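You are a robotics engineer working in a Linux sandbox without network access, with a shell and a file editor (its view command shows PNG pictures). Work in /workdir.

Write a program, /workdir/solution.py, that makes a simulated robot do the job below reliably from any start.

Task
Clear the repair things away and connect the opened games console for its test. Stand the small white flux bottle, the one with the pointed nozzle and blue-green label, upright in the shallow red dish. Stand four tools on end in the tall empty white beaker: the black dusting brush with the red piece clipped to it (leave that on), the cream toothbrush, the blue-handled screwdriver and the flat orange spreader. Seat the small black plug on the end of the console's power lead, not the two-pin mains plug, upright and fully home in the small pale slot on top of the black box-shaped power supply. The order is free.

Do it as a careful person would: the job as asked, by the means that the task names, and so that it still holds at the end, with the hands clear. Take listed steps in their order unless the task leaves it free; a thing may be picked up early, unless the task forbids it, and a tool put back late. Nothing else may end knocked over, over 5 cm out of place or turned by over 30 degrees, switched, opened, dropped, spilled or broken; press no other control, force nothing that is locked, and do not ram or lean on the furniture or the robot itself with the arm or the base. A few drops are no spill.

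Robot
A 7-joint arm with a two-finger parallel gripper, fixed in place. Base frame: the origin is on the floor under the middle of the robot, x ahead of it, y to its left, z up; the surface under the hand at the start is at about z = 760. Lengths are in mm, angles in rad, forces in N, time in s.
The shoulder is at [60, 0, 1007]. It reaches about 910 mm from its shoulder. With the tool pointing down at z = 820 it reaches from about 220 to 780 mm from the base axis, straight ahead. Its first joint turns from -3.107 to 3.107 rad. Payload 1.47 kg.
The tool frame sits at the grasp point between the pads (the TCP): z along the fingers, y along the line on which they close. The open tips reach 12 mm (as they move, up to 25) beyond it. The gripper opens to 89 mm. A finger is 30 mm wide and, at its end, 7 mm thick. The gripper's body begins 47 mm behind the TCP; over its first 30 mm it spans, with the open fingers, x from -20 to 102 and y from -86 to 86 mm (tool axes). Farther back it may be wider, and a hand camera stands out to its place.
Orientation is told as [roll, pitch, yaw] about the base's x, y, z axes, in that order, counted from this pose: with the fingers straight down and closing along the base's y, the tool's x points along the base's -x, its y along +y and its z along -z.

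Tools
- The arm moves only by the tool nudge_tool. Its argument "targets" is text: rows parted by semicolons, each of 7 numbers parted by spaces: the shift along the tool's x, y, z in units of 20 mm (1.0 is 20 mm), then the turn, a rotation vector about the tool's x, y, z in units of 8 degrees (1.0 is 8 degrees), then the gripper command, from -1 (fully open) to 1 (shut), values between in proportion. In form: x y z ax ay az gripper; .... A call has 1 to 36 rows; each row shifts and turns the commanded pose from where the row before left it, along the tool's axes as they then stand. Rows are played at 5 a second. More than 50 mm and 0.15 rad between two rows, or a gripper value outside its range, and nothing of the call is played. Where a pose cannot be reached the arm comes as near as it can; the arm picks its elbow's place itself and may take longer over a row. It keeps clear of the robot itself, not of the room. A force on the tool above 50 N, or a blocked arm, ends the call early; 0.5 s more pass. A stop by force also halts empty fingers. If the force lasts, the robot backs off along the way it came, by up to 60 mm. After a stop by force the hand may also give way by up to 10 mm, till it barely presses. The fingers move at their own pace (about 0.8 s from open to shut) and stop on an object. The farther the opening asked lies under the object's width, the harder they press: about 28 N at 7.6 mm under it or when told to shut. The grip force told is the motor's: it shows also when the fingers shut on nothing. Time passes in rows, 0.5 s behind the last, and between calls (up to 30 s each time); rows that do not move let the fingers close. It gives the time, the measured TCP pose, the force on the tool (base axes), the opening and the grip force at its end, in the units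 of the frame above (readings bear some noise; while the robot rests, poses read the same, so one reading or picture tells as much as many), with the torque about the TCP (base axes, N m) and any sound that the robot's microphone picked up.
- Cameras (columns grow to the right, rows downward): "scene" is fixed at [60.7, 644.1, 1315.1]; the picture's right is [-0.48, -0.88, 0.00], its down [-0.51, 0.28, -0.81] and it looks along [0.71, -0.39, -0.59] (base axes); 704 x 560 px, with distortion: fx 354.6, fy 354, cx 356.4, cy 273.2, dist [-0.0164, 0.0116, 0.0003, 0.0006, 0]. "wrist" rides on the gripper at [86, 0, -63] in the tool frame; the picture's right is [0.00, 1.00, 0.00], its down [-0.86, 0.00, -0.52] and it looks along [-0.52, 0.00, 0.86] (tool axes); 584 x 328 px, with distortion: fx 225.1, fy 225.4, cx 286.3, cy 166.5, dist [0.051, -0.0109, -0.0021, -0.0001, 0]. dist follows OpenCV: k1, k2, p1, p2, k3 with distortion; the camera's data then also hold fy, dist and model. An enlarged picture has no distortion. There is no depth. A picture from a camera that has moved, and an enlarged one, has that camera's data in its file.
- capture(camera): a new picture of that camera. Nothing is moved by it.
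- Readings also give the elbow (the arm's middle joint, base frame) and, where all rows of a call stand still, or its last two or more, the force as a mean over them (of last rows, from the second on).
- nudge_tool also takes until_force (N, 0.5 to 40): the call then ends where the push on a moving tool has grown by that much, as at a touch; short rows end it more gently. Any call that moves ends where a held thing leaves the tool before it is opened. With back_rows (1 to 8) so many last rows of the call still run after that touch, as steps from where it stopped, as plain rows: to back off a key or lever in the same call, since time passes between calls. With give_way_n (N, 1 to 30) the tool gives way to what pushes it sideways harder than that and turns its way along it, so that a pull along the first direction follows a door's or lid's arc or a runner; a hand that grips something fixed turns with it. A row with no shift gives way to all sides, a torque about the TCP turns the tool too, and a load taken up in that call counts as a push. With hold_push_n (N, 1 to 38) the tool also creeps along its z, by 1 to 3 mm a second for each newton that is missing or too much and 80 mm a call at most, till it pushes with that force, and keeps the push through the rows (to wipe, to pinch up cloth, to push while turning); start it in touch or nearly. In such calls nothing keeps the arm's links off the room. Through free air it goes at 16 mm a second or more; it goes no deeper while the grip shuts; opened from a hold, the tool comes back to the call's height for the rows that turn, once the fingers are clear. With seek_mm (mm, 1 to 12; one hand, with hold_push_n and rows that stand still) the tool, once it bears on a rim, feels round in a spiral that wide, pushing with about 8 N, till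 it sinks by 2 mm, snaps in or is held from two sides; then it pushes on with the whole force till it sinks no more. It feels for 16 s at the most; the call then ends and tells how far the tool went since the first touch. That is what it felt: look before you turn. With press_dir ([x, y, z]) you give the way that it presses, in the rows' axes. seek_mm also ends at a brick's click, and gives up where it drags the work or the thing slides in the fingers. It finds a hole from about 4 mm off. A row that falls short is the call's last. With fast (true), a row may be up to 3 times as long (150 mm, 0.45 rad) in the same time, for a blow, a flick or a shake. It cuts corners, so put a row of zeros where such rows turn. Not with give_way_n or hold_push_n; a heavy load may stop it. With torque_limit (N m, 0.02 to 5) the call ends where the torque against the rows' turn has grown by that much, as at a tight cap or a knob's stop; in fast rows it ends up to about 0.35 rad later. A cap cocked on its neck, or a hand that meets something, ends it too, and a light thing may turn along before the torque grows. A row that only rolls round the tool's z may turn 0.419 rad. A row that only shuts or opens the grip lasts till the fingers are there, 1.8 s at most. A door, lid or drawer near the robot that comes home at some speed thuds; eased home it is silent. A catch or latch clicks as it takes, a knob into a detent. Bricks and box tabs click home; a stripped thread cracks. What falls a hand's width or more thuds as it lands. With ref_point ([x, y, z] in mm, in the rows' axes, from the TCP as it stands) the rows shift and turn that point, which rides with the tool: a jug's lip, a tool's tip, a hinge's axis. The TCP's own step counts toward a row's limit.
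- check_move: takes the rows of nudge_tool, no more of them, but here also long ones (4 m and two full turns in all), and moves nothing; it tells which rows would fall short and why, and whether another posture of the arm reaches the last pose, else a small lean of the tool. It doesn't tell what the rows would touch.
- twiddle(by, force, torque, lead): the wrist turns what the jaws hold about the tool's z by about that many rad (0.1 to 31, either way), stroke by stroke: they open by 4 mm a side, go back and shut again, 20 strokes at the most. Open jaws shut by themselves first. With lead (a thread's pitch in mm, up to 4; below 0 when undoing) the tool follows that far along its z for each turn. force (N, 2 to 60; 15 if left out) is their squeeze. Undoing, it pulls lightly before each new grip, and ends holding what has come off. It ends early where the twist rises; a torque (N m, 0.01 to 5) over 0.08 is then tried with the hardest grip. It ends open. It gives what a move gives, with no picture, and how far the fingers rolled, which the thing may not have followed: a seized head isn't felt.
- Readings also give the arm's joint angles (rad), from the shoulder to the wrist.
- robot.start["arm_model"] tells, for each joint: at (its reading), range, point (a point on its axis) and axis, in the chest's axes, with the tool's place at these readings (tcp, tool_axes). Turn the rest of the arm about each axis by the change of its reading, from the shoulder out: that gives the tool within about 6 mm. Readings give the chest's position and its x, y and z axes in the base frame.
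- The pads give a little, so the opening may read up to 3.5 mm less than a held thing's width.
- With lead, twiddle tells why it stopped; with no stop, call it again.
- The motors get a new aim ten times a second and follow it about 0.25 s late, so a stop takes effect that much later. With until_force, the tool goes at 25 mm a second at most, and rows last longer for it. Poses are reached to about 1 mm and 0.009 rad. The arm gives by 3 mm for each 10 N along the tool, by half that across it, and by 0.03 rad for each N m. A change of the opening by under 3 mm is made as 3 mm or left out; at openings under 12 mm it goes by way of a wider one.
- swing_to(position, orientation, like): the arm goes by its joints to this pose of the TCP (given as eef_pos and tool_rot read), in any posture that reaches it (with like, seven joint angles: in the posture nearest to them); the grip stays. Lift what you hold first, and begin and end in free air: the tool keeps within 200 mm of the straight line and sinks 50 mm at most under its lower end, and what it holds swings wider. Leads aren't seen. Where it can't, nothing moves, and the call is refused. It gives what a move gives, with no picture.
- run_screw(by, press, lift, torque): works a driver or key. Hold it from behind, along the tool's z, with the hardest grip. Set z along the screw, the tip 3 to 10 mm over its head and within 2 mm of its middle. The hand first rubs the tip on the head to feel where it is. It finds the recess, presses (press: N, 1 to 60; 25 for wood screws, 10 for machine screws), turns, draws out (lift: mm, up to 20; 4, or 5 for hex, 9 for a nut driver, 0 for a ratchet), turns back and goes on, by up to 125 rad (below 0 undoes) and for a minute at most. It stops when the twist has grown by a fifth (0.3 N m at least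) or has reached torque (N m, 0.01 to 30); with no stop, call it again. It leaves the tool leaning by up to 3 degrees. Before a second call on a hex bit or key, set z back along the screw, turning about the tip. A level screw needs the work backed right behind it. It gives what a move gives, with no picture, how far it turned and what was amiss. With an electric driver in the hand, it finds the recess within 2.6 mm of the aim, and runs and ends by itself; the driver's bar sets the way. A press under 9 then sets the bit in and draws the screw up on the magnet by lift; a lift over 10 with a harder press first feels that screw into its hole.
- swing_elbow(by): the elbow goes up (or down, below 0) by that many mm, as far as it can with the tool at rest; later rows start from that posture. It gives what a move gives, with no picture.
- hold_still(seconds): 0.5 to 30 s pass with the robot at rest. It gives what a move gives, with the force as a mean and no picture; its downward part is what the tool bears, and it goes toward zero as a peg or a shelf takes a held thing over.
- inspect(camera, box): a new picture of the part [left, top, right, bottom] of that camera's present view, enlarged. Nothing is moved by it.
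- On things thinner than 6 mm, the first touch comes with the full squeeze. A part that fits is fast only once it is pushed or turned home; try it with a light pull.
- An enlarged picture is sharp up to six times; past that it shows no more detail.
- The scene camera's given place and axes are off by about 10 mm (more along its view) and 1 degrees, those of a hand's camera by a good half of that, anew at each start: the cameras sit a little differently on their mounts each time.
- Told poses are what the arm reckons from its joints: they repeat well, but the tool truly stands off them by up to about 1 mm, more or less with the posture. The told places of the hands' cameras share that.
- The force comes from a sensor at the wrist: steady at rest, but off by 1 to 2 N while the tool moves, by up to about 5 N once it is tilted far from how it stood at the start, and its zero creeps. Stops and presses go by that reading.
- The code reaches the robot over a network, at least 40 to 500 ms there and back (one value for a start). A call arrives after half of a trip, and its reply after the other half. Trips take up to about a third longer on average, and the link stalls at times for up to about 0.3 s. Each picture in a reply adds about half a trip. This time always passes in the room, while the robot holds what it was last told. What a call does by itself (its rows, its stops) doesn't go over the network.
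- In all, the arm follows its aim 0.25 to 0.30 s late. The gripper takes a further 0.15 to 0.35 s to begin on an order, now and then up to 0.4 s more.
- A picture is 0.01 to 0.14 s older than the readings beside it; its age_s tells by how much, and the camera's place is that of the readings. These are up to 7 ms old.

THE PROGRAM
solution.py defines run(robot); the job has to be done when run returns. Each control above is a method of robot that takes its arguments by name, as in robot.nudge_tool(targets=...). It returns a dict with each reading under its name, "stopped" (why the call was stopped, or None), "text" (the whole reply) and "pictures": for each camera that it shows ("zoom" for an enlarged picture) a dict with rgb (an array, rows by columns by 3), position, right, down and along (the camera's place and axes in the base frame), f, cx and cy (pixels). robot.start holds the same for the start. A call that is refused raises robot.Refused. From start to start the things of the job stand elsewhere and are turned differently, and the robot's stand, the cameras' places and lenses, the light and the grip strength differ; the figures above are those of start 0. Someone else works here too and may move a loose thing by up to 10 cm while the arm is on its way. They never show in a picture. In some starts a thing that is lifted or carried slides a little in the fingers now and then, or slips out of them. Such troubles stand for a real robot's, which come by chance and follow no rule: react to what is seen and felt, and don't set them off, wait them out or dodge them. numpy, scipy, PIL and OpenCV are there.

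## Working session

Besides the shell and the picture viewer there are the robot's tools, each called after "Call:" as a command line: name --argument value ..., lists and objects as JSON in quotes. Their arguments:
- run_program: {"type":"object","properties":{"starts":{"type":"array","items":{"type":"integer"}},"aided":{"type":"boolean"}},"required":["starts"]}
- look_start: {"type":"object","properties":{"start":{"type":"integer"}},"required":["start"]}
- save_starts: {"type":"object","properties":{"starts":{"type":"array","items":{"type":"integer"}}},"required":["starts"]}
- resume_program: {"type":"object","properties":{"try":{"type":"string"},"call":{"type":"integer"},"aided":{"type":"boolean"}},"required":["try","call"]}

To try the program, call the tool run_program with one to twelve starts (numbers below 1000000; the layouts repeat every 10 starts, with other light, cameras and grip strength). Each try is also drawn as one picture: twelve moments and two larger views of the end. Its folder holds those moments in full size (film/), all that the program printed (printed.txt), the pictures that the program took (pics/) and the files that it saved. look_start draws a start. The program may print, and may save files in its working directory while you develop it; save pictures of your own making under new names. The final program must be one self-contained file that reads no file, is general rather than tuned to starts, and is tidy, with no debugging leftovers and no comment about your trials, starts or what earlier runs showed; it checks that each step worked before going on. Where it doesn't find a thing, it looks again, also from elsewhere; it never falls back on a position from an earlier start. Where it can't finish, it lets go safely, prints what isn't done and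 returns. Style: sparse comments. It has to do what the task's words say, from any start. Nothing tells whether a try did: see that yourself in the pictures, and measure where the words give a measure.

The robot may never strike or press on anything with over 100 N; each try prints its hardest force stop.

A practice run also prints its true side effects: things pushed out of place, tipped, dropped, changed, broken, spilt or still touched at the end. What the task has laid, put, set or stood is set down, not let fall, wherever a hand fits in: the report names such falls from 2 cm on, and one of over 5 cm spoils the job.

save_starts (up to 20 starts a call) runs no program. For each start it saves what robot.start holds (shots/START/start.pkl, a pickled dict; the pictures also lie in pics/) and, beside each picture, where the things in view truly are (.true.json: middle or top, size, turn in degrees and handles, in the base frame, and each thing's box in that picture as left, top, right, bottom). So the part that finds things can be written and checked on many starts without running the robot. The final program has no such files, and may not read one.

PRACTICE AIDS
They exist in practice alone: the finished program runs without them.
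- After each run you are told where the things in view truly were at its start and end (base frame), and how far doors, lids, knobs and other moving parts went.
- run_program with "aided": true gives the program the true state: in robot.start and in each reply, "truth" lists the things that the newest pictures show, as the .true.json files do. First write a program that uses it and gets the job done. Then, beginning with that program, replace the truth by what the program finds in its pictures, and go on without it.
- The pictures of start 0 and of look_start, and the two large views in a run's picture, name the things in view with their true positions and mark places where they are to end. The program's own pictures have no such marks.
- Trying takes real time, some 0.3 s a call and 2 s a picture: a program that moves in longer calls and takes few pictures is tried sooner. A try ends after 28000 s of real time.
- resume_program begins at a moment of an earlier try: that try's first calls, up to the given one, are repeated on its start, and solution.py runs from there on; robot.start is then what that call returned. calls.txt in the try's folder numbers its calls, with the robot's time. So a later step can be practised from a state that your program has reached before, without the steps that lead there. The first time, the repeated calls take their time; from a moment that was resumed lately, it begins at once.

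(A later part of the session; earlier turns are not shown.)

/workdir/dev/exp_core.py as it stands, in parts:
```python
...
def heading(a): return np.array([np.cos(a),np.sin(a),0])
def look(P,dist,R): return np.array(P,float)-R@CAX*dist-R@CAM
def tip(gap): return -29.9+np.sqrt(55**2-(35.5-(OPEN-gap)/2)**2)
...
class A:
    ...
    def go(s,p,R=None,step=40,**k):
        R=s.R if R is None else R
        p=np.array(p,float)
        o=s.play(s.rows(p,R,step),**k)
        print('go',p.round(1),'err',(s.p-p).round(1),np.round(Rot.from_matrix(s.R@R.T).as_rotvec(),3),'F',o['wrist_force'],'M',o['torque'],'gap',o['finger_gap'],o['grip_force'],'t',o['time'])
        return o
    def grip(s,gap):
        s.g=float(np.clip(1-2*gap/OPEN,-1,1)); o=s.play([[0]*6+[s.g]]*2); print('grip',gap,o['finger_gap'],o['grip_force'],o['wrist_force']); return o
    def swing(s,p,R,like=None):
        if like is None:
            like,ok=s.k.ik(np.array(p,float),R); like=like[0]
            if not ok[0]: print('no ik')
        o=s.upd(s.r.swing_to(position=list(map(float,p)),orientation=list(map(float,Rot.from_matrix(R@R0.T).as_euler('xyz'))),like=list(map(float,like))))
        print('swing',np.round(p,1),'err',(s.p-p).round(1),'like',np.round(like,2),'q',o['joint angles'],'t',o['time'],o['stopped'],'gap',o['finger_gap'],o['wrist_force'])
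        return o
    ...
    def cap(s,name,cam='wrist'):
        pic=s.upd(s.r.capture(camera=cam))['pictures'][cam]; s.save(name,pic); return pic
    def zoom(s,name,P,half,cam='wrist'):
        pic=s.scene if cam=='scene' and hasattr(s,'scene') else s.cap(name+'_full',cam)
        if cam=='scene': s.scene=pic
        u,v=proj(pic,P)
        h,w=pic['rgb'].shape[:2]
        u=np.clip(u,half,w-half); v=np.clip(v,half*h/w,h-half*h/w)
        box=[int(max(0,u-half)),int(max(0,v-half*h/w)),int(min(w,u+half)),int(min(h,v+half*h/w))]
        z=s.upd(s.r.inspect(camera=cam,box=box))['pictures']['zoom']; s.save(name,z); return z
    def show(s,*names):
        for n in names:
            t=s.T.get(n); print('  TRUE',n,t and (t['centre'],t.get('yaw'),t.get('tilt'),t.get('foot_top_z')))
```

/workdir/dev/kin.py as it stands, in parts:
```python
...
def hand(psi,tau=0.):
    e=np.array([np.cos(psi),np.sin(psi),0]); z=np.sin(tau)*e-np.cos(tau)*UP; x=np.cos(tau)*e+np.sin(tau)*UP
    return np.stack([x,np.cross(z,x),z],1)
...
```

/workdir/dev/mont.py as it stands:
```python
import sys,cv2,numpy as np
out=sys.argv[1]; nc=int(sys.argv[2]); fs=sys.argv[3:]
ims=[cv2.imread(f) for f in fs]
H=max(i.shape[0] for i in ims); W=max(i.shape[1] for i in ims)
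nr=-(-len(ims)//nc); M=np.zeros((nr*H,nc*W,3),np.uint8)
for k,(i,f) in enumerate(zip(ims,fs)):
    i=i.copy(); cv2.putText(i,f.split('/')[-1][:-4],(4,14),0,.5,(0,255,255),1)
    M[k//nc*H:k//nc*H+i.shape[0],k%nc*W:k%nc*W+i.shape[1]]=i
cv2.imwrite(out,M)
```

```bash
cd /workdir/runs/011_start0; head -24 printed.txt | cut -c1-220; python3 ../../dev/mont.py ../../v/m.png 3 b_look.png b_pre.png b_pre2.png b_held.png b_lift.png f_look.png f_held.png f_over.png f_over2.png;python3 ../../dev/mont.py ../../v/m2.png 2 b_sc.png f_sc.png
```

```text
swing [824.8 223.9 921.6] err [ 0.3 -0.2  0.3] like [ 0.26  0.78  0.04  1.47  0.08  0.02 -0.12] q [0.269, 0.785, 0.033, 1.464, 0.117, 0.021, -0.147] t 3.8 None gap 88.9 [-0.7, 0.2, -0.2]
grip 36 35.7 0.1 [-0.6, 0.5, 0.1]
go [853.3 233.2 816.6] err [0.5 0.3 1.3] [0.001 0.    0.001] F [-0.4, 0.6, 0.0] M [-0.07, 0.0, -0.05] gap 35.7 0.0 t 8.4
STOP stopped in row 6: the force on the tool changed by as much as was asked; the commanded pose now lies on the row's line, as far along as the tool got
go [853.3 233.2 791.6] err [0.3 0.3 7.4] [ 0.003 -0.004  0.001] F [-0.2, 0.3, 0.3] M [-0.01, -0.02, 0.0] gap 35.7 0.0 t 11.4
grip 0 0.0 22.0 [-0.6, 0.6, 3.9]
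  TRUE dusting brush ([869.0, 234.0, 769.0], -82.0, 0, [760.0, 779.0])
  TRUE keycap puller ([842.0, 249.0, 780.0], -82.0, 0, [775.0, 784.0])
STOP stopped in row 3: the held thing left the tool; the commanded pose is now the measured one
go [853.9 232.9 843.1] err [-1.4  0.9 -9.7] [ 0.001  0.004 -0.008] F [-0.9, 0.5, -0.2] M [-0.03, -0.08, -0.04] gap 0.0 22.9 t 15.2
  TRUE dusting brush ([869.0, 234.0, 769.0], -82.0, 0, [760.0, 779.0])
  TRUE keycap puller ([842.0, 249.0, 780.0], -82.0, 0, [775.0, 784.0])
go [793.3 213.2 941.6] err [ 0.3 -0.3 -1. ] [ 0.001  0.002 -0.   ] F [-0.2, 0.3, 0.0] M [-0.03, 0.01, 0.0] gap 0.0 22.3 t 17.6
foot-head [ 15.59538077  10.30977195 -97.61399849]
swing [ 488.8  142.6 1042.8] err [ 0.1 -0.1 -0. ] like [ 0.33  0.35 -0.    1.34 -0.01  1.93 -0.02] q [0.316, 0.353, 0.016, 1.347, -0.016, 1.93, -0.019] t 20.7 None gap 0.0 [0.2, 0.0, 0.2]
  TRUE dusting brush ([869.0, 234.0, 769.0], -82.0, 0, [760.0, 779.0])
go [488.8 142.6 992.8] err [ 0.7 -0.1  0.3] [-0.002  0.002  0.   ] F [0.5, -0.2, 0.2] M [0.02, 0.03, -0.07] gap 0.0 22.9 t 22.0
go [488.8 142.6 902.8] err [-0.3  0.5 -0.7] [ 0.005 -0.002 -0.001] F [0.5, 0.0, 0.4] M [0.01, 0.01, -0.06] gap 0.0 23.1 t 26.6
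STOP stopped in row 7: the force on the tool changed by as much as was asked; the commanded pose now lies on the row's line, as far along as the tool got
go [488.8 142.6 852.8] err [-0.3  0.1 28.6] [ 0.005 -0.002 -0.001] F [0.0, -0.3, 0.6] M [0.03, -0.04, -0.07] gap 0.0 22.7 t 28.9
  TRUE dusting brush ([869.0, 234.0, 769.0], -82.0, 0, [760.0, 779.0])
  TRUE water beaker ([463.0, 138.0, 827.0], -8.0, 3, [759.0, 895.0])
go [488.5 142.7 883.4] err [0.2 0.1 0. ] [-0.002  0.001  0.   ] F [0.3, -0.1, 0.1] M [0.02, 0.03, -0.07] gap 0.0 22.6 t 30.1
grip 8.0 8.0 0.0 [0.0, -0.2, 0.2]
```

View /workdir/v/m.png

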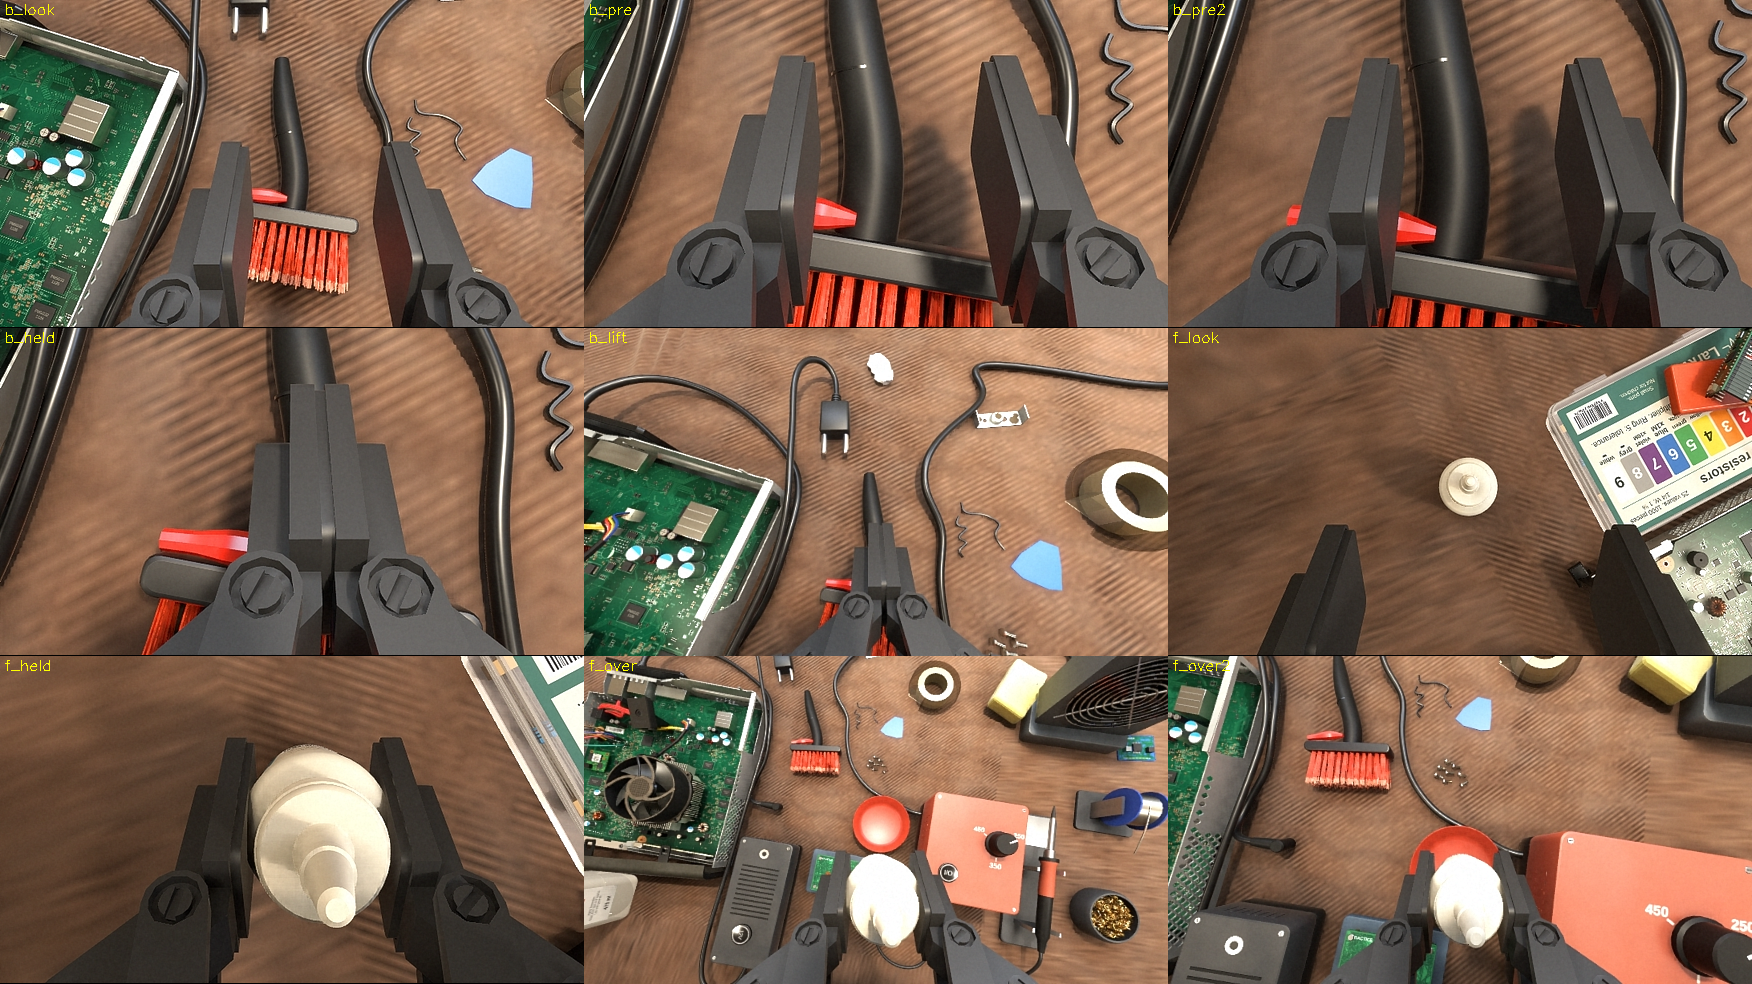

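View /workdir/v/m2.png

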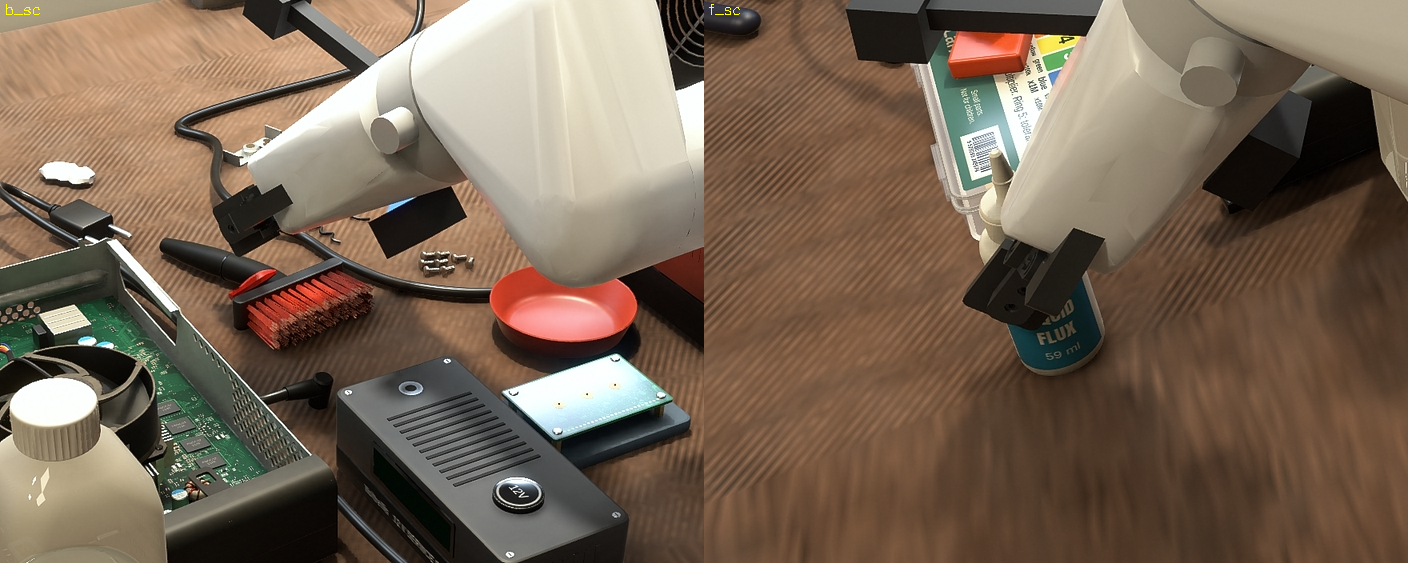

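```bash
cd /workdir; cat dev/kin.py dev/exp_core.py > solution.py; cat >> solution.py <<'E'
def run(robot):
    a=A(robot); a.cap('s0','scene')
    C=lambda n:np.array(a.T[n]['centre'])
    B=C('water beaker'); br=C('dusting brush')
    n='dusting brush'
    bar=br+[787-818,233-241,0]; nrm=heading(9*D)
    psi=9*D; al=27*D; R=hand(psi,al)
    tips=bar-nrm*33
    front=np.array([15,0,tip(75)]); low=np.array([-15,0,tip(75)])
    p=tips+nrm*22-R@front; p[2]=TABLE+2-(R@low)[2]
    a.swing(p+[0,0,130]-heading(psi)*50,R); a.zoom('b_look',br,150)
    a.go(p+[0,0,45],R); a.zoom('b_pre',tips,170); a.zoom('b_sc0',tips+[-20,20,40],58,'scene')
    a.go(p,R,step=5,until_force=3); a.zoom('b_pre2',tips,170); a.zoom('b_sc',tips+[-20,20,40],58,'scene')
    a.grip(0); a.zoom('b_held',tips,170); a.show(n,'keycap puller'); Rg=a.R; pg=a.p
    a.go(a.p+[0,0,40],R,step=15); a.cap('b_lift'); a.show(n,'keycap puller')
    a.go(p+[-60,-20,150],R)
    foot=Rg.T@(br+[880-818,268-241,-2]-pg); head=Rg.T@(bar-pg)
    lean=7*D; psiB=20*D; R2=hand(psiB,al-90*D+lean)
    v=R2@(foot-head); print('foot-head',v)
    h=np.array([B[0],B[1],764-v[2]])-heading(psiB)*2
    p2=h-R2@head; p2[2]=893-(R2@front)[2]
    a.swing(p2+[0,0,190],R2); a.cap('b_hang'); a.show(n)
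    a.go(p2+[0,0,140],R2); a.cap('b_hover')
    a.go(p2+[0,0,30],R2,step=10,until_force=2); a.zoom('b_in0',B+[0,0,90],58,'scene'); a.cap('b_mid')
    a.go(p2,R2,step=4,until_force=2); a.zoom('b_in',B+[0,0,90],58,'scene'); a.show(n,'water beaker')
    a.grip(89); a.zoom('b_open',B+[0,0,90],58,'scene'); a.show(n,'water beaker','keycap puller')
    a.go(a.p+[0,0,40],R2,step=6); a.go(a.p+[0,0,100],R2)
    R=hand(90*D,31*D); a.swing(look([B[0],B[1],890],230,R),R); a.zoom('b_done',B,90); a.show(n,'water beaker','keycap puller')
E
```

```text
(no output)
```

Call:
run_program --starts '[0]' --aided true

```text
start 0: the program crashed; ended at 18 s after 20 calls; force stops 0; side effects: dust brush is still touched; picture: runs/012_start0/film.png
truly, at the start (base frame, mm): flux bottle middle [560.0, 663.0, 803.0], turned -145.0 degrees; screw dish top [740.0, 110.0, 764.0], turned -90.0 degrees; dusting brush middle [868.0, 241.0, 769.0], turned -81.0 degrees; water beaker middle [460.0, 138.0, 825.0], turned -8.0 degrees; toothbrush middle [349.0, 53.0, 767.0], turned -104.0 degrees; torx screwdriver middle [401.0, 537.0, 767.0], turned -45.0 degrees; paste spreader middle [378.0, 388.0, 764.0], turned -8.0 degrees; console lead plug middle [738.0, 277.0, 771.0], turned -89.0 degrees; console power supply middle [610.0, 255.0, 784.0], turned 180.0 degrees; alcohol bottle cap middle [574.0, 472.0, 924.0], turned -89.0 degrees; 12 V key middle [570.0, 258.0, 810.0], slid to -0.0 (shut 0.0, open 2.0); isopropyl alcohol bottle middle [574.0, 472.0, 844.0], turned -89.0 degrees
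truly, at the end (base frame, mm): flux bottle middle [560.0, 663.0, 803.0], turned -145.0 degrees; screw dish top [740.0, 110.0, 764.0], turned -90.0 degrees; dusting brush middle [812.0, 220.0, 919.0], turned -80.0 degrees; water beaker middle [460.0, 138.0, 825.0], turned -8.0 degrees; toothbrush middle [349.0, 53.0, 767.0], turned -104.0 degrees; torx screwdriver middle [401.0, 537.0, 767.0], turned -45.0 degrees; paste spreader middle [378.0, 388.0, 764.0], turned -8.0 degrees; console lead plug middle [738.0, 277.0, 771.0], turned -89.0 degrees; console power supply middle [610.0, 255.0, 784.0], turned 180.0 degrees; keycap puller middle [785.0, 235.0, 929.0], turned -80.0 degrees; power brick cord middle [748.0, 312.0, 781.0]; screw dish middle [740.0, 110.0, 770.0], turned -90.0 degrees; practice board middle [655.0, 155.0, 770.0], turned -90.0 degrees; case screw middle [828.0, 143.0, 763.0], turned -100.0 degrees; case screw middle [824.0, 134.0, 763.0], turned -80.0 degrees; case screw middle [837.0, 141.0, 763.0], turned -95.0 degrees
truly, parts that move: 12 V key slides from 0 (shut) to 2 (open) mm: -0 at the start, -0 to -0 on the way, -0 at the end; soldering station power key slides from 0 (shut) to 2 (open) mm: -0 at the start, -0 to -0 on the way, -0 at the end; cooling fan rotor turns from 0 (shut) to 360 (open) degrees: -0 at the start, -0 to -0 on the way, -0 at the end
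swing [755.9 220.1 914.1] err [ 0.2  0.4 -0.2] like [ 0.32  0.64 -0.    1.47 -0.13  0.57  0.26] q [0.34, 0.646, -0.028, 1.464, -0.103, 0.571, 0.236] t 4.3 None gap 88.9 [-0.1, 0.1, -0.2]
go [805.2 228.  829.1] err [ 0.9 -0.4  1.9] [-0.004 -0.002 -0.006] F [-0.3, 0.1, 0.0] M [-0.02, -0.01, 0.02] gap 88.9 0.1 t 6.8
go [805.2 228.  784.1] err [-0.8  0.3 -0.4] [ 0.002 -0.003  0.004] F [-0.1, 0.3, 0.1] M [-0.04, 0.02, 0.01] gap 88.9 0.0 t 11.3
grip 0 67.5 27.8 [0.0, 0.2, 2.1]
  TRUE dusting brush ([870.0, 240.0, 770.0], -80.0, 0, [760.0, 779.0])
  TRUE keycap puller ([843.0, 255.0, 780.0], -80.0, 0, [775.0, 784.0])
go [804.5 228.7 824.2] err [-1.2 -0.7 -0.8] [0.003 0.004 0.001] F [-0.1, 0.6, -0.5] M [-0.07, 0.02, -0.01] gap 67.5 27.7 t 16.0
  TRUE dusting brush ([869.0, 239.0, 809.0], -80.0, 0, [799.0, 818.0])
  TRUE keycap puller ([842.0, 254.0, 819.0], -80.0, 0, [814.0, 823.0])
go [745.2 208.  934.1] err [ 0.7  1.  -0.4] [-0.003  0.001  0.002] F [-0.2, 0.3, -0.2] M [-0.04, 0.02, 0.0] gap 67.5 27.5 t 17.9
foot-head [  2.14650936  21.73282059 -96.95915123]
no ik
Traceback (most recent call last):
  File "solution.py", line 130, in run
    a.swing(p2+[0,0,190],R2); a.cap('b_hang'); a.show(n)
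    ~~~~~~~^^^^^^^^^^^^^^^^^
  File "solution.py", line 91, in swing
    o=s.upd(s.r.swing_to(position=list(map(float,p)),orientation=list(map(float,Rot.from_matrix(R@R0.T).as_euler('xyz'))),like=list(map(float,like))))
            ~~~~~~~~~~~~^^^^^^^^^^^^^^^^^^^^^^^^^^^^^^^^^^^^^^^^^^^^^^^^^^^^^^^^^^^^^^^^^^^^^^^^^^^^^^^^^^^^^^^^^^^^^^^^^^^^^^^^^^^^^^^^^^^^^^^^^^^^^
Refused: it found no way there; nothing moved
```

```bash
cd /workdir/runs/012_start0; cat printed.txt | cut -c1-220; python3 ../../dev/mont.py ../../v/m.png 3 b_look.png b_pre.png b_pre2.png b_held.png b_lift.png b_hang.png b_hover.png b_mid.png b_done.png;python3 ../../dev/mont.py ../../v/m2.png 2 b_sc.png b_in0.png b_in.png b_open.png
```

```text
swing [755.9 220.1 914.1] err [ 0.2  0.4 -0.2] like [ 0.32  0.64 -0.    1.47 -0.13  0.57  0.26] q [0.34, 0.646, -0.028, 1.464, -0.103, 0.571, 0.236] t 4.3 None gap 88.9 [-0.1, 0.1, -0.2]
go [805.2 228.  829.1] err [ 0.9 -0.4  1.9] [-0.004 -0.002 -0.006] F [-0.3, 0.1, 0.0] M [-0.02, -0.01, 0.02] gap 88.9 0.1 t 6.8
go [805.2 228.  784.1] err [-0.8  0.3 -0.4] [ 0.002 -0.003  0.004] F [-0.1, 0.3, 0.1] M [-0.04, 0.02, 0.01] gap 88.9 0.0 t 11.3
grip 0 67.5 27.8 [0.0, 0.2, 2.1]
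  TRUE dusting brush ([870.0, 240.0, 770.0], -80.0, 0, [760.0, 779.0])
  TRUE keycap puller ([843.0, 255.0, 780.0], -80.0, 0, [775.0, 784.0])
go [804.5 228.7 824.2] err [-1.2 -0.7 -0.8] [0.003 0.004 0.001] F [-0.1, 0.6, -0.5] M [-0.07, 0.02, -0.01] gap 67.5 27.7 t 16.0
  TRUE dusting brush ([869.0, 239.0, 809.0], -80.0, 0, [799.0, 818.0])
  TRUE keycap puller ([842.0, 254.0, 819.0], -80.0, 0, [814.0, 823.0])
go [745.2 208.  934.1] err [ 0.7  1.  -0.4] [-0.003  0.001  0.002] F [-0.2, 0.3, -0.2] M [-0.04, 0.02, 0.0] gap 67.5 27.5 t 17.9
foot-head [  2.14650936  21.73282059 -96.95915123]
no ik
Traceback (most recent call last):
  File "solution.py", line 130, in run
    a.swing(p2+[0,0,190],R2); a.cap('b_hang'); a.show(n)
    ~~~~~~~^^^^^^^^^^^^^^^^^
  File "solution.py", line 91, in swing
    o=s.upd(s.r.swing_to(position=list(map(float,p)),orientation=list(map(float,Rot.from_matrix(R@R0.T).as_euler('xyz'))),like=list(map(float,like))))
            ~~~~~~~~~~~~^^^^^^^^^^^^^^^^^^^^^^^^^^^^^^^^^^^^^^^^^^^^^^^^^^^^^^^^^^^^^^^^^^^^^^^^^^^^^^^^^^^^^^^^^^^^^^^^^^^^^^^^^^^^^^^^^^^^^^^^^^^^^
Refused: it found no way there; nothing moved[ WARN:0@0.024] global loadsave.cpp:275 findDecoder imread_('b_hang.png'): can't open/read file: check file path/integrity
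[ WARN:0@0.024] global loadsave.cpp:275 findDecoder imread_('b_hover.png'): can't open/read file: check file path/integrity
[ WARN:0@0.024] global loadsave.cpp:275 findDecoder imread_('b_mid.png'): can't open/read file: check file path/integrity
[ WARN:0@0.024] global loadsave.cpp:275 findDecoder imread_('b_done.png'): can't open/read file: check file path/integrity
Traceback (most recent call last):
  File "/workdir/runs/012_start0/../../dev/mont.py", line 4, in <module>
    H=max(i.shape[0] for i in ims); W=max(i.shape[1] for i in ims)
  File "/workdir/runs/012_start0/../../dev/mont.py", line 4, in <genexpr>
    H=max(i.shape[0] for i in ims); W=max(i.shape[1] for i in ims)
          ^^^^^^^
AttributeError: 'NoneType' object has no attribute 'shape'
[ WARN:0@0.014] global loadsave.cpp:275 findDecoder imread_('b_in0.png'): can't open/read file: check file path/integrity
[ WARN:0@0.014] global loadsave.cpp:275 findDecoder imread_('b_in.png'): can't open/read file: check file path/integrity
[ WARN:0@0.014] global loadsave.cpp:275 findDecoder imread_('b_open.png'): can't open/read file: check file path/integrity
Traceback (most recent call last):
  File "/workdir/runs/012_start0/../../dev/mont.py", line 4, in <module>
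    H=max(i.shape[0] for i in ims); W=max(i.shape[1] for i in ims)
  File "/workdir/runs/012_start0/../../dev/mont.py", line 4, in <genexpr>
    H=max(i.shape[0] for i in ims); W=max(i.shape[1] for i in ims)
          ^^^^^^^
AttributeError: 'NoneType' object has no attribute 'shape'
```

View /workdir/v/m.png

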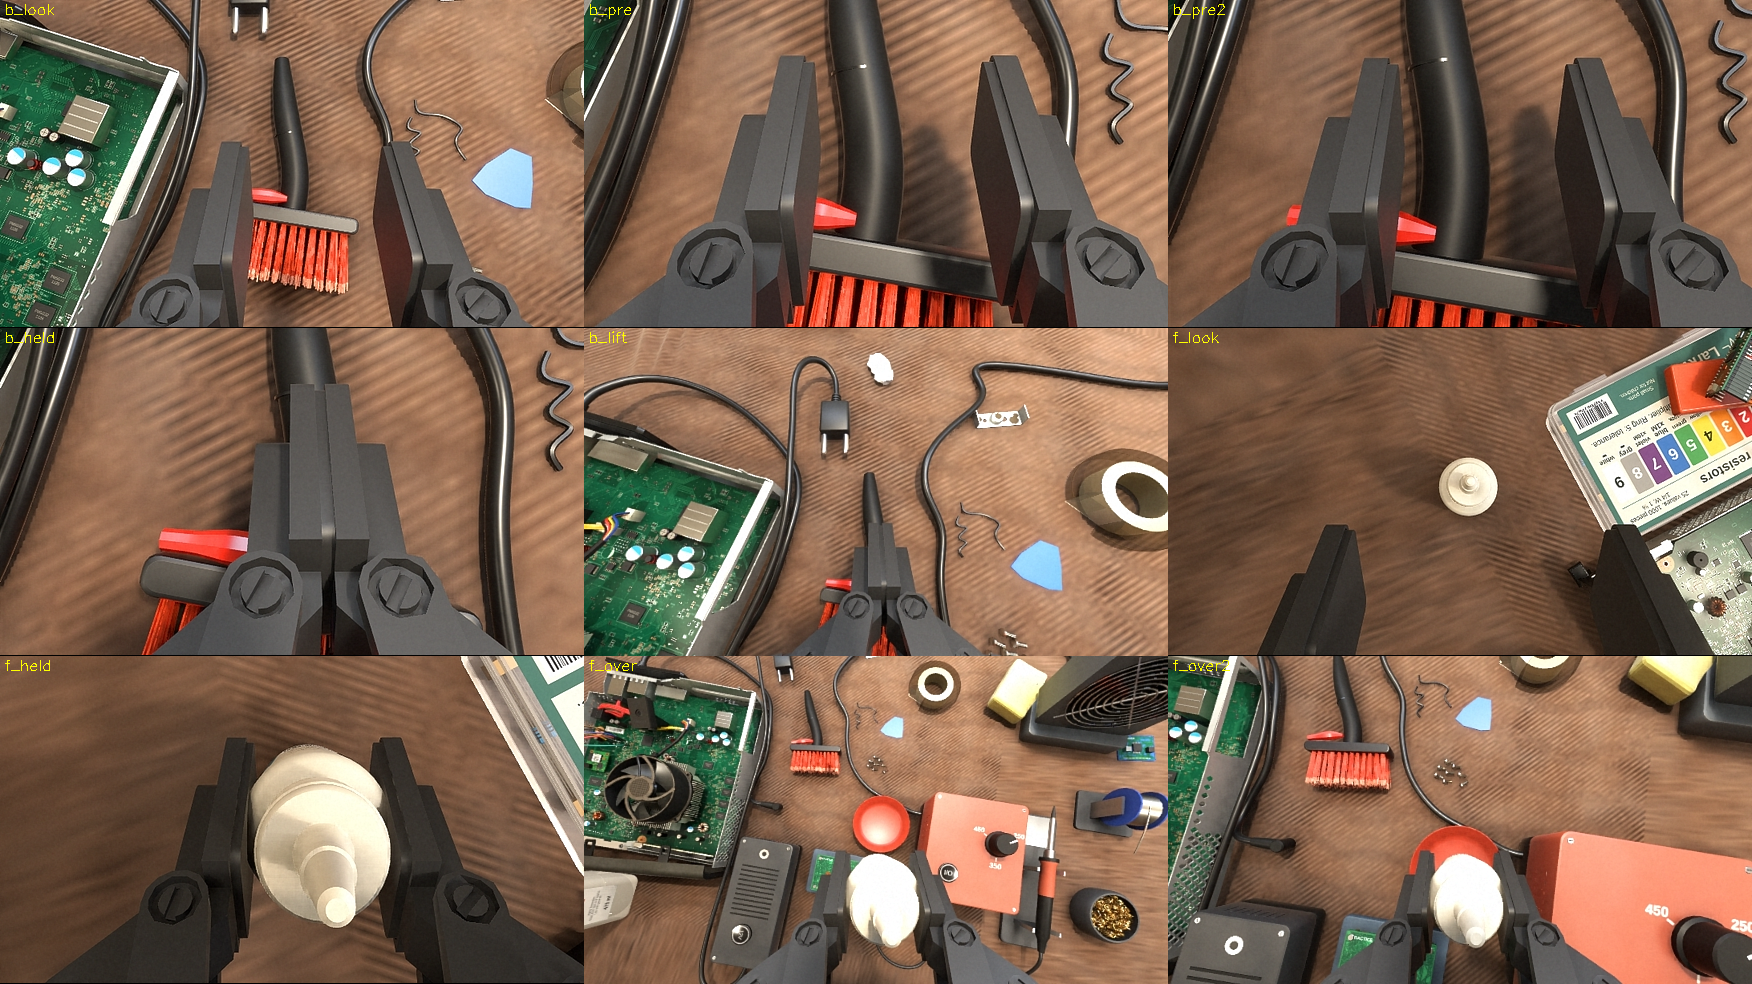

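View /workdir/v/m2.png

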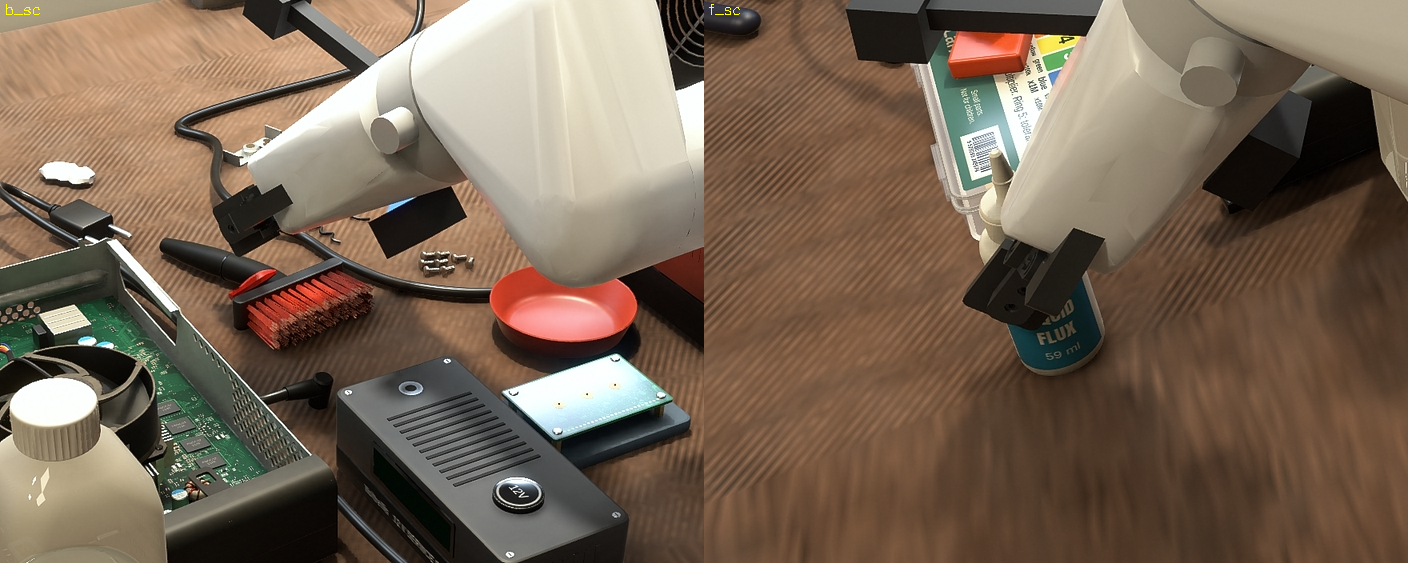

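```bash
cd /workdir; ls; ls dev runs; cat dev/kin.py; cat dev/exp_core.py; cat dev/rect.py; cat dev/mont.py
```

```text
dev
pics
runs
shots
solution.py
start0
v
dev:
exp_core.py
kin.py
lib0.py
mont.py
rect.py
tab.py

runs:
002_start4
003_start4
004_start4
005_start9
006_start4
007_start4
008_start4
009_start4
010_start4
011_start0
012_start0
import numpy as np
from scipy.spatial.transform import Rotation as Rot
UP=np.array([0.,0,1])
def hand(psi,tau=0.):
    e=np.array([np.cos(psi),np.sin(psi),0]); z=np.sin(tau)*e-np.cos(tau)*UP; x=np.cos(tau)*e+np.sin(tau)*UP
    return np.stack([x,np.cross(z,x),z],1)
def wrap(a): return (a+np.pi)%(2*np.pi)-np.pi
class Kin:
    def __init__(s,start):
        m=start['arm_model']; C=np.array(start['chest axes'],float).T; c=np.array(start['chest position'],float)
        s.at=np.array(m['at']); s.lim=np.array(m['range'])
        s.pt=np.array(m['point'])@C.T+c; s.ax=np.array(m['axis'])@C.T; s.ax/=np.linalg.norm(s.ax,axis=1)[:,None]
        s.tcp=C@m['tcp']+c; s.R=Rot.from_matrix(C@np.array(m['tool_axes']).T).as_matrix()
        s.K=np.array([np.cross(np.eye(3),a) for a in s.ax])
    def fk(s,q):
        q=np.atleast_2d(q)-s.at; n=len(q); R=np.tile(np.eye(3),(n,1,1)); t=np.zeros((n,3)); P=np.empty((n,7,3)); A=np.empty((n,7,3))
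        for j in range(7):
            P[:,j]=R@s.pt[j]+t; A[:,j]=R@s.ax[j]; K=s.K[j]
            R=R@(np.eye(3)+np.sin(q[:,j,None,None])*K+(1-np.cos(q[:,j,None,None]))*(K@K))
            t=P[:,j]-R@s.pt[j]
        return R@s.tcp+t,R@s.R,P,A
    def seed(s,p,R):
        w=p-247*R[:,:,2]-s.pt[0]; az=np.arctan2(w[:,1],w[:,0])
        q=np.zeros((len(p),7)); q[:,0]=az; r=np.hypot(w[:,0],w[:,1])
        q[:,1]=np.interp(r,[150,400,600,720],[-.7,.1,.7,1.2]); q[:,3]=np.interp(r,[150,400,600,720],[2.7,1.9,1.2,.5]); q[:,5]=np.pi-q[:,1]-q[:,3]
        Rq=s.fk(q)[1]; M=np.swapaxes(Rq,1,2)@R
        q[:,6]=np.arctan2(M[:,1,0]-M[:,0,1],M[:,0,0]+M[:,1,1])
        return q
    def ik(s,p,R,q=None,it=40,bias=.3):
        p=np.atleast_2d(p); R=np.broadcast_to(R,(len(p),3,3))
        q=s.seed(p,R) if q is None else np.broadcast_to(q,(len(p),7)).copy()
        lo,hi=s.lim[:,0]+.06,s.lim[:,1]-.06; lo[3]=.45
        for i in range(it):
            pp,RR,P,A=s.fk(q)
            e=np.hstack([(p-pp)/300,Rot.from_matrix(R@np.swapaxes(RR,1,2)).as_rotvec()])
            J=np.concatenate([np.cross(A,pp[:,None]-P)/300,A],2)
            pull=np.zeros_like(q)
            if i<it-8: pull[:,2]=-bias*q[:,2]
            rhs=e-np.einsum('nji,nj->ni',J,pull)
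            dq=pull+(J@np.linalg.solve(np.swapaxes(J,1,2)@J+1e-3*np.eye(6),rhs[...,None]))[...,0]
            q=np.clip(q+dq/np.maximum(1,np.abs(dq).max(1)/.35)[:,None],lo,hi)
        return q,np.abs(e).max(1)<.004
import cv2,pickle
D=np.pi/180; TABLE=760.; OPEN=89.
R0=np.diag([-1.,1,-1])
CAM=np.array([86.,0,-63]); CAX=np.array([-.5174,0,.8558])
def rv(v): return Rot.from_rotvec(v).as_matrix()
def heading(a): return np.array([np.cos(a),np.sin(a),0])
def look(P,dist,R): return np.array(P,float)-R@CAX*dist-R@CAM
def tip(gap): return -29.9+np.sqrt(55**2-(35.5-(OPEN-gap)/2)**2)
def proj(pic,P):
    d=np.array(P,float)-pic['position']
    x,y,z=d@pic['right'],d@pic['down'],d@pic['along']
    return pic['cx']+pic['f']*x/z,pic['cy']+pic['f']*y/z
def truth(o): return {t['name']:t for t in o['truth']}
class A:
    def __init__(s,robot):
        s.r=robot; s.g=1-2*robot.start['finger_gap']/OPEN; s.g=-1 if robot.start['grip_force']<5 else 1; s.T={}; s.upd(robot.start)
        s.k=Kin(robot.start if 'arm_model' in robot.start else pickle.load(open('/workdir/shots/0/start.pkl','rb')))
    def upd(s,o):
        s.o=o
        if 'truth' in o:
            for t in o['truth']: s.T[t['name']+('_top' if 'top' in t else '')]=t
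        if 'eef_pos' in o:
            s.p=np.array(o['eef_pos'],float); s.R=Rot.from_euler('xyz',o['tool_rot']).as_matrix()@R0; s.q=np.array(o['joint angles']); s.gap=o['finger_gap']
        return o
    def rows(s,p,R,step=40,ang=.14):
        p0=s.p; Ra=s.R
        w=Rot.from_matrix(Ra.T@R).as_rotvec()
        n=max(1,int(np.ceil(max(np.linalg.norm(p-p0)/step,np.linalg.norm(w)/ang))))
        return [list((Ra@rv(w*i/n)).T@(p-p0)/n/20)+list(w/n/(8*D))+[s.g] for i in range(n)]
    def play(s,rows,**k):
        for i in range(0,len(rows),36):
            o=s.upd(s.r.nudge_tool(targets='; '.join(' '.join('%.4f'%v for v in r) for r in rows[i:i+36]),**k))
            if o['stopped']: print('STOP',o['stopped']); break
        ex=[k for k in o if k not in('stopped','text','time','eef_pos','tool_rot','wrist_force','torque','finger_gap','grip_force','joint angles','elbow',"joints allow a turn about the tool's z of",'chest position','chest axes','truth','pictures','stops so far','mean force') and not k.startswith('stopped in')]
        for k in ex: print('   +',k,o[k])
        return o
    def go(s,p,R=None,step=40,**k):
        R=s.R if R is None else R
        p=np.array(p,float)
        o=s.play(s.rows(p,R,step),**k)
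        print('go',p.round(1),'err',(s.p-p).round(1),np.round(Rot.from_matrix(s.R@R.T).as_rotvec(),3),'F',o['wrist_force'],'M',o['torque'],'gap',o['finger_gap'],o['grip_force'],'t',o['time'])
        return o
    def grip(s,gap):
        s.g=float(np.clip(1-2*gap/OPEN,-1,1)); o=s.play([[0]*6+[s.g]]*2); print('grip',gap,o['finger_gap'],o['grip_force'],o['wrist_force']); return o
    def swing(s,p,R,like=None):
        if like is None:
            like,ok=s.k.ik(np.array(p,float),R); like=like[0]
            if not ok[0]: print('no ik')
        o=s.upd(s.r.swing_to(position=list(map(float,p)),orientation=list(map(float,Rot.from_matrix(R@R0.T).as_euler('xyz'))),like=list(map(float,like))))
        print('swing',np.round(p,1),'err',(s.p-p).round(1),'like',np.round(like,2),'q',o['joint angles'],'t',o['time'],o['stopped'],'gap',o['finger_gap'],o['wrist_force'])
        return o
    def save(s,name,pic):
        cv2.imwrite(name+'.png',pic['rgb'][...,::-1]); pickle.dump(dict(pic,tcp=s.p,R=s.R),open(name+'.pkl','wb'))
    def cap(s,name,cam='wrist'):
        pic=s.upd(s.r.capture(camera=cam))['pictures'][cam]; s.save(name,pic); return pic
    def zoom(s,name,P,half,cam='wrist'):
        pic=s.scene if cam=='scene' and hasattr(s,'scene') else s.cap(name+'_full',cam)
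        if cam=='scene': s.scene=pic
        u,v=proj(pic,P)
        h,w=pic['rgb'].shape[:2]
        u=np.clip(u,half,w-half); v=np.clip(v,half*h/w,h-half*h/w)
        box=[int(max(0,u-half)),int(max(0,v-half*h/w)),int(min(w,u+half)),int(min(h,v+half*h/w))]
        z=s.upd(s.r.inspect(camera=cam,box=box))['pictures']['zoom']; s.save(name,z); return z
    def show(s,*names):
        for n in names:
            t=s.T.get(n); print('  TRUE',n,t and (t['centre'],t.get('yaw'),t.get('tilt'),t.get('foot_top_z')))
import numpy as np,cv2,pickle
def project(pic,P):
    d=np.asarray(P,float)-pic['position']
    z=d@pic['along']; x=d@pic['right']/z; y=d@pic['down']/z
    if 'dist' in pic:
        k1,k2,p1,p2,k3=pic['dist']; r=x*x+y*y; k=1+r*(k1+r*(k2+r*k3))
        x,y=x*k+2*p1*x*y+p2*(r+2*x*x),y*k+p1*(r+2*y*y)+2*p2*x*y
    return np.stack([pic['cx']+pic['f']*x,pic['cy']+pic.get('fy',pic['f'])*y],-1)
def ortho(pic,c,half,z,res,grid=10):
    n=int(2*half/res); a=(np.arange(n)-n/2+.5)*res
    X,Y=np.meshgrid(c[0]-a,c[1]-a,indexing='ij')
    uv=project(pic,np.stack([X,Y,0*X+z],-1)).astype(np.float32)
    im=cv2.remap(pic['rgb'],uv[...,0],uv[...,1],cv2.INTER_CUBIC)[...,::-1].copy()
    if grid:
        ov=im.copy()
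        for g in np.arange(np.ceil((c[0]-half)/grid)*grid,c[0]+half,grid):
            i=int((c[0]-g)/res+n/2); cv2.line(ov,(0,i),(n,i),(255,255,255),1); cv2.putText(im,'%d'%g,(0,i),0,.35,(0,255,255));cv2.putText(ov,'%d'%g,(0,i),0,.35,(0,255,255))
        for g in np.arange(np.ceil((c[1]-half)/grid)*grid,c[1]+half,grid):
            i=int((c[1]-g)/res+n/2); cv2.line(ov,(i,0),(i,n),(255,255,255),1); cv2.putText(im,'%d'%g,(i,10),0,.35,(0,255,255));cv2.putText(ov,'%d'%g,(i,10),0,.35,(0,255,255))
        im=cv2.addWeighted(im,.75,ov,.25,0)
    return im
def L(f): return pickle.load(open(f+'.pkl','rb'))
import sys,cv2,numpy as np
out=sys.argv[1]; nc=int(sys.argv[2]); fs=sys.argv[3:]
ims=[cv2.imread(f) for f in fs]
H=max(i.shape[0] for i in ims); W=max(i.shape[1] for i in ims)
nr=-(-len(ims)//nc); M=np.zeros((nr*H,nc*W,3),np.uint8)
for k,(i,f) in enumerate(zip(ims,fs)):
    i=i.copy(); cv2.putText(i,f.split('/')[-1][:-4],(4,14),0,.5,(0,255,255),1)
    M[k//nc*H:k//nc*H+i.shape[0],k%nc*W:k%nc*W+i.shape[1]]=i
cv2.imwrite(out,M)
```

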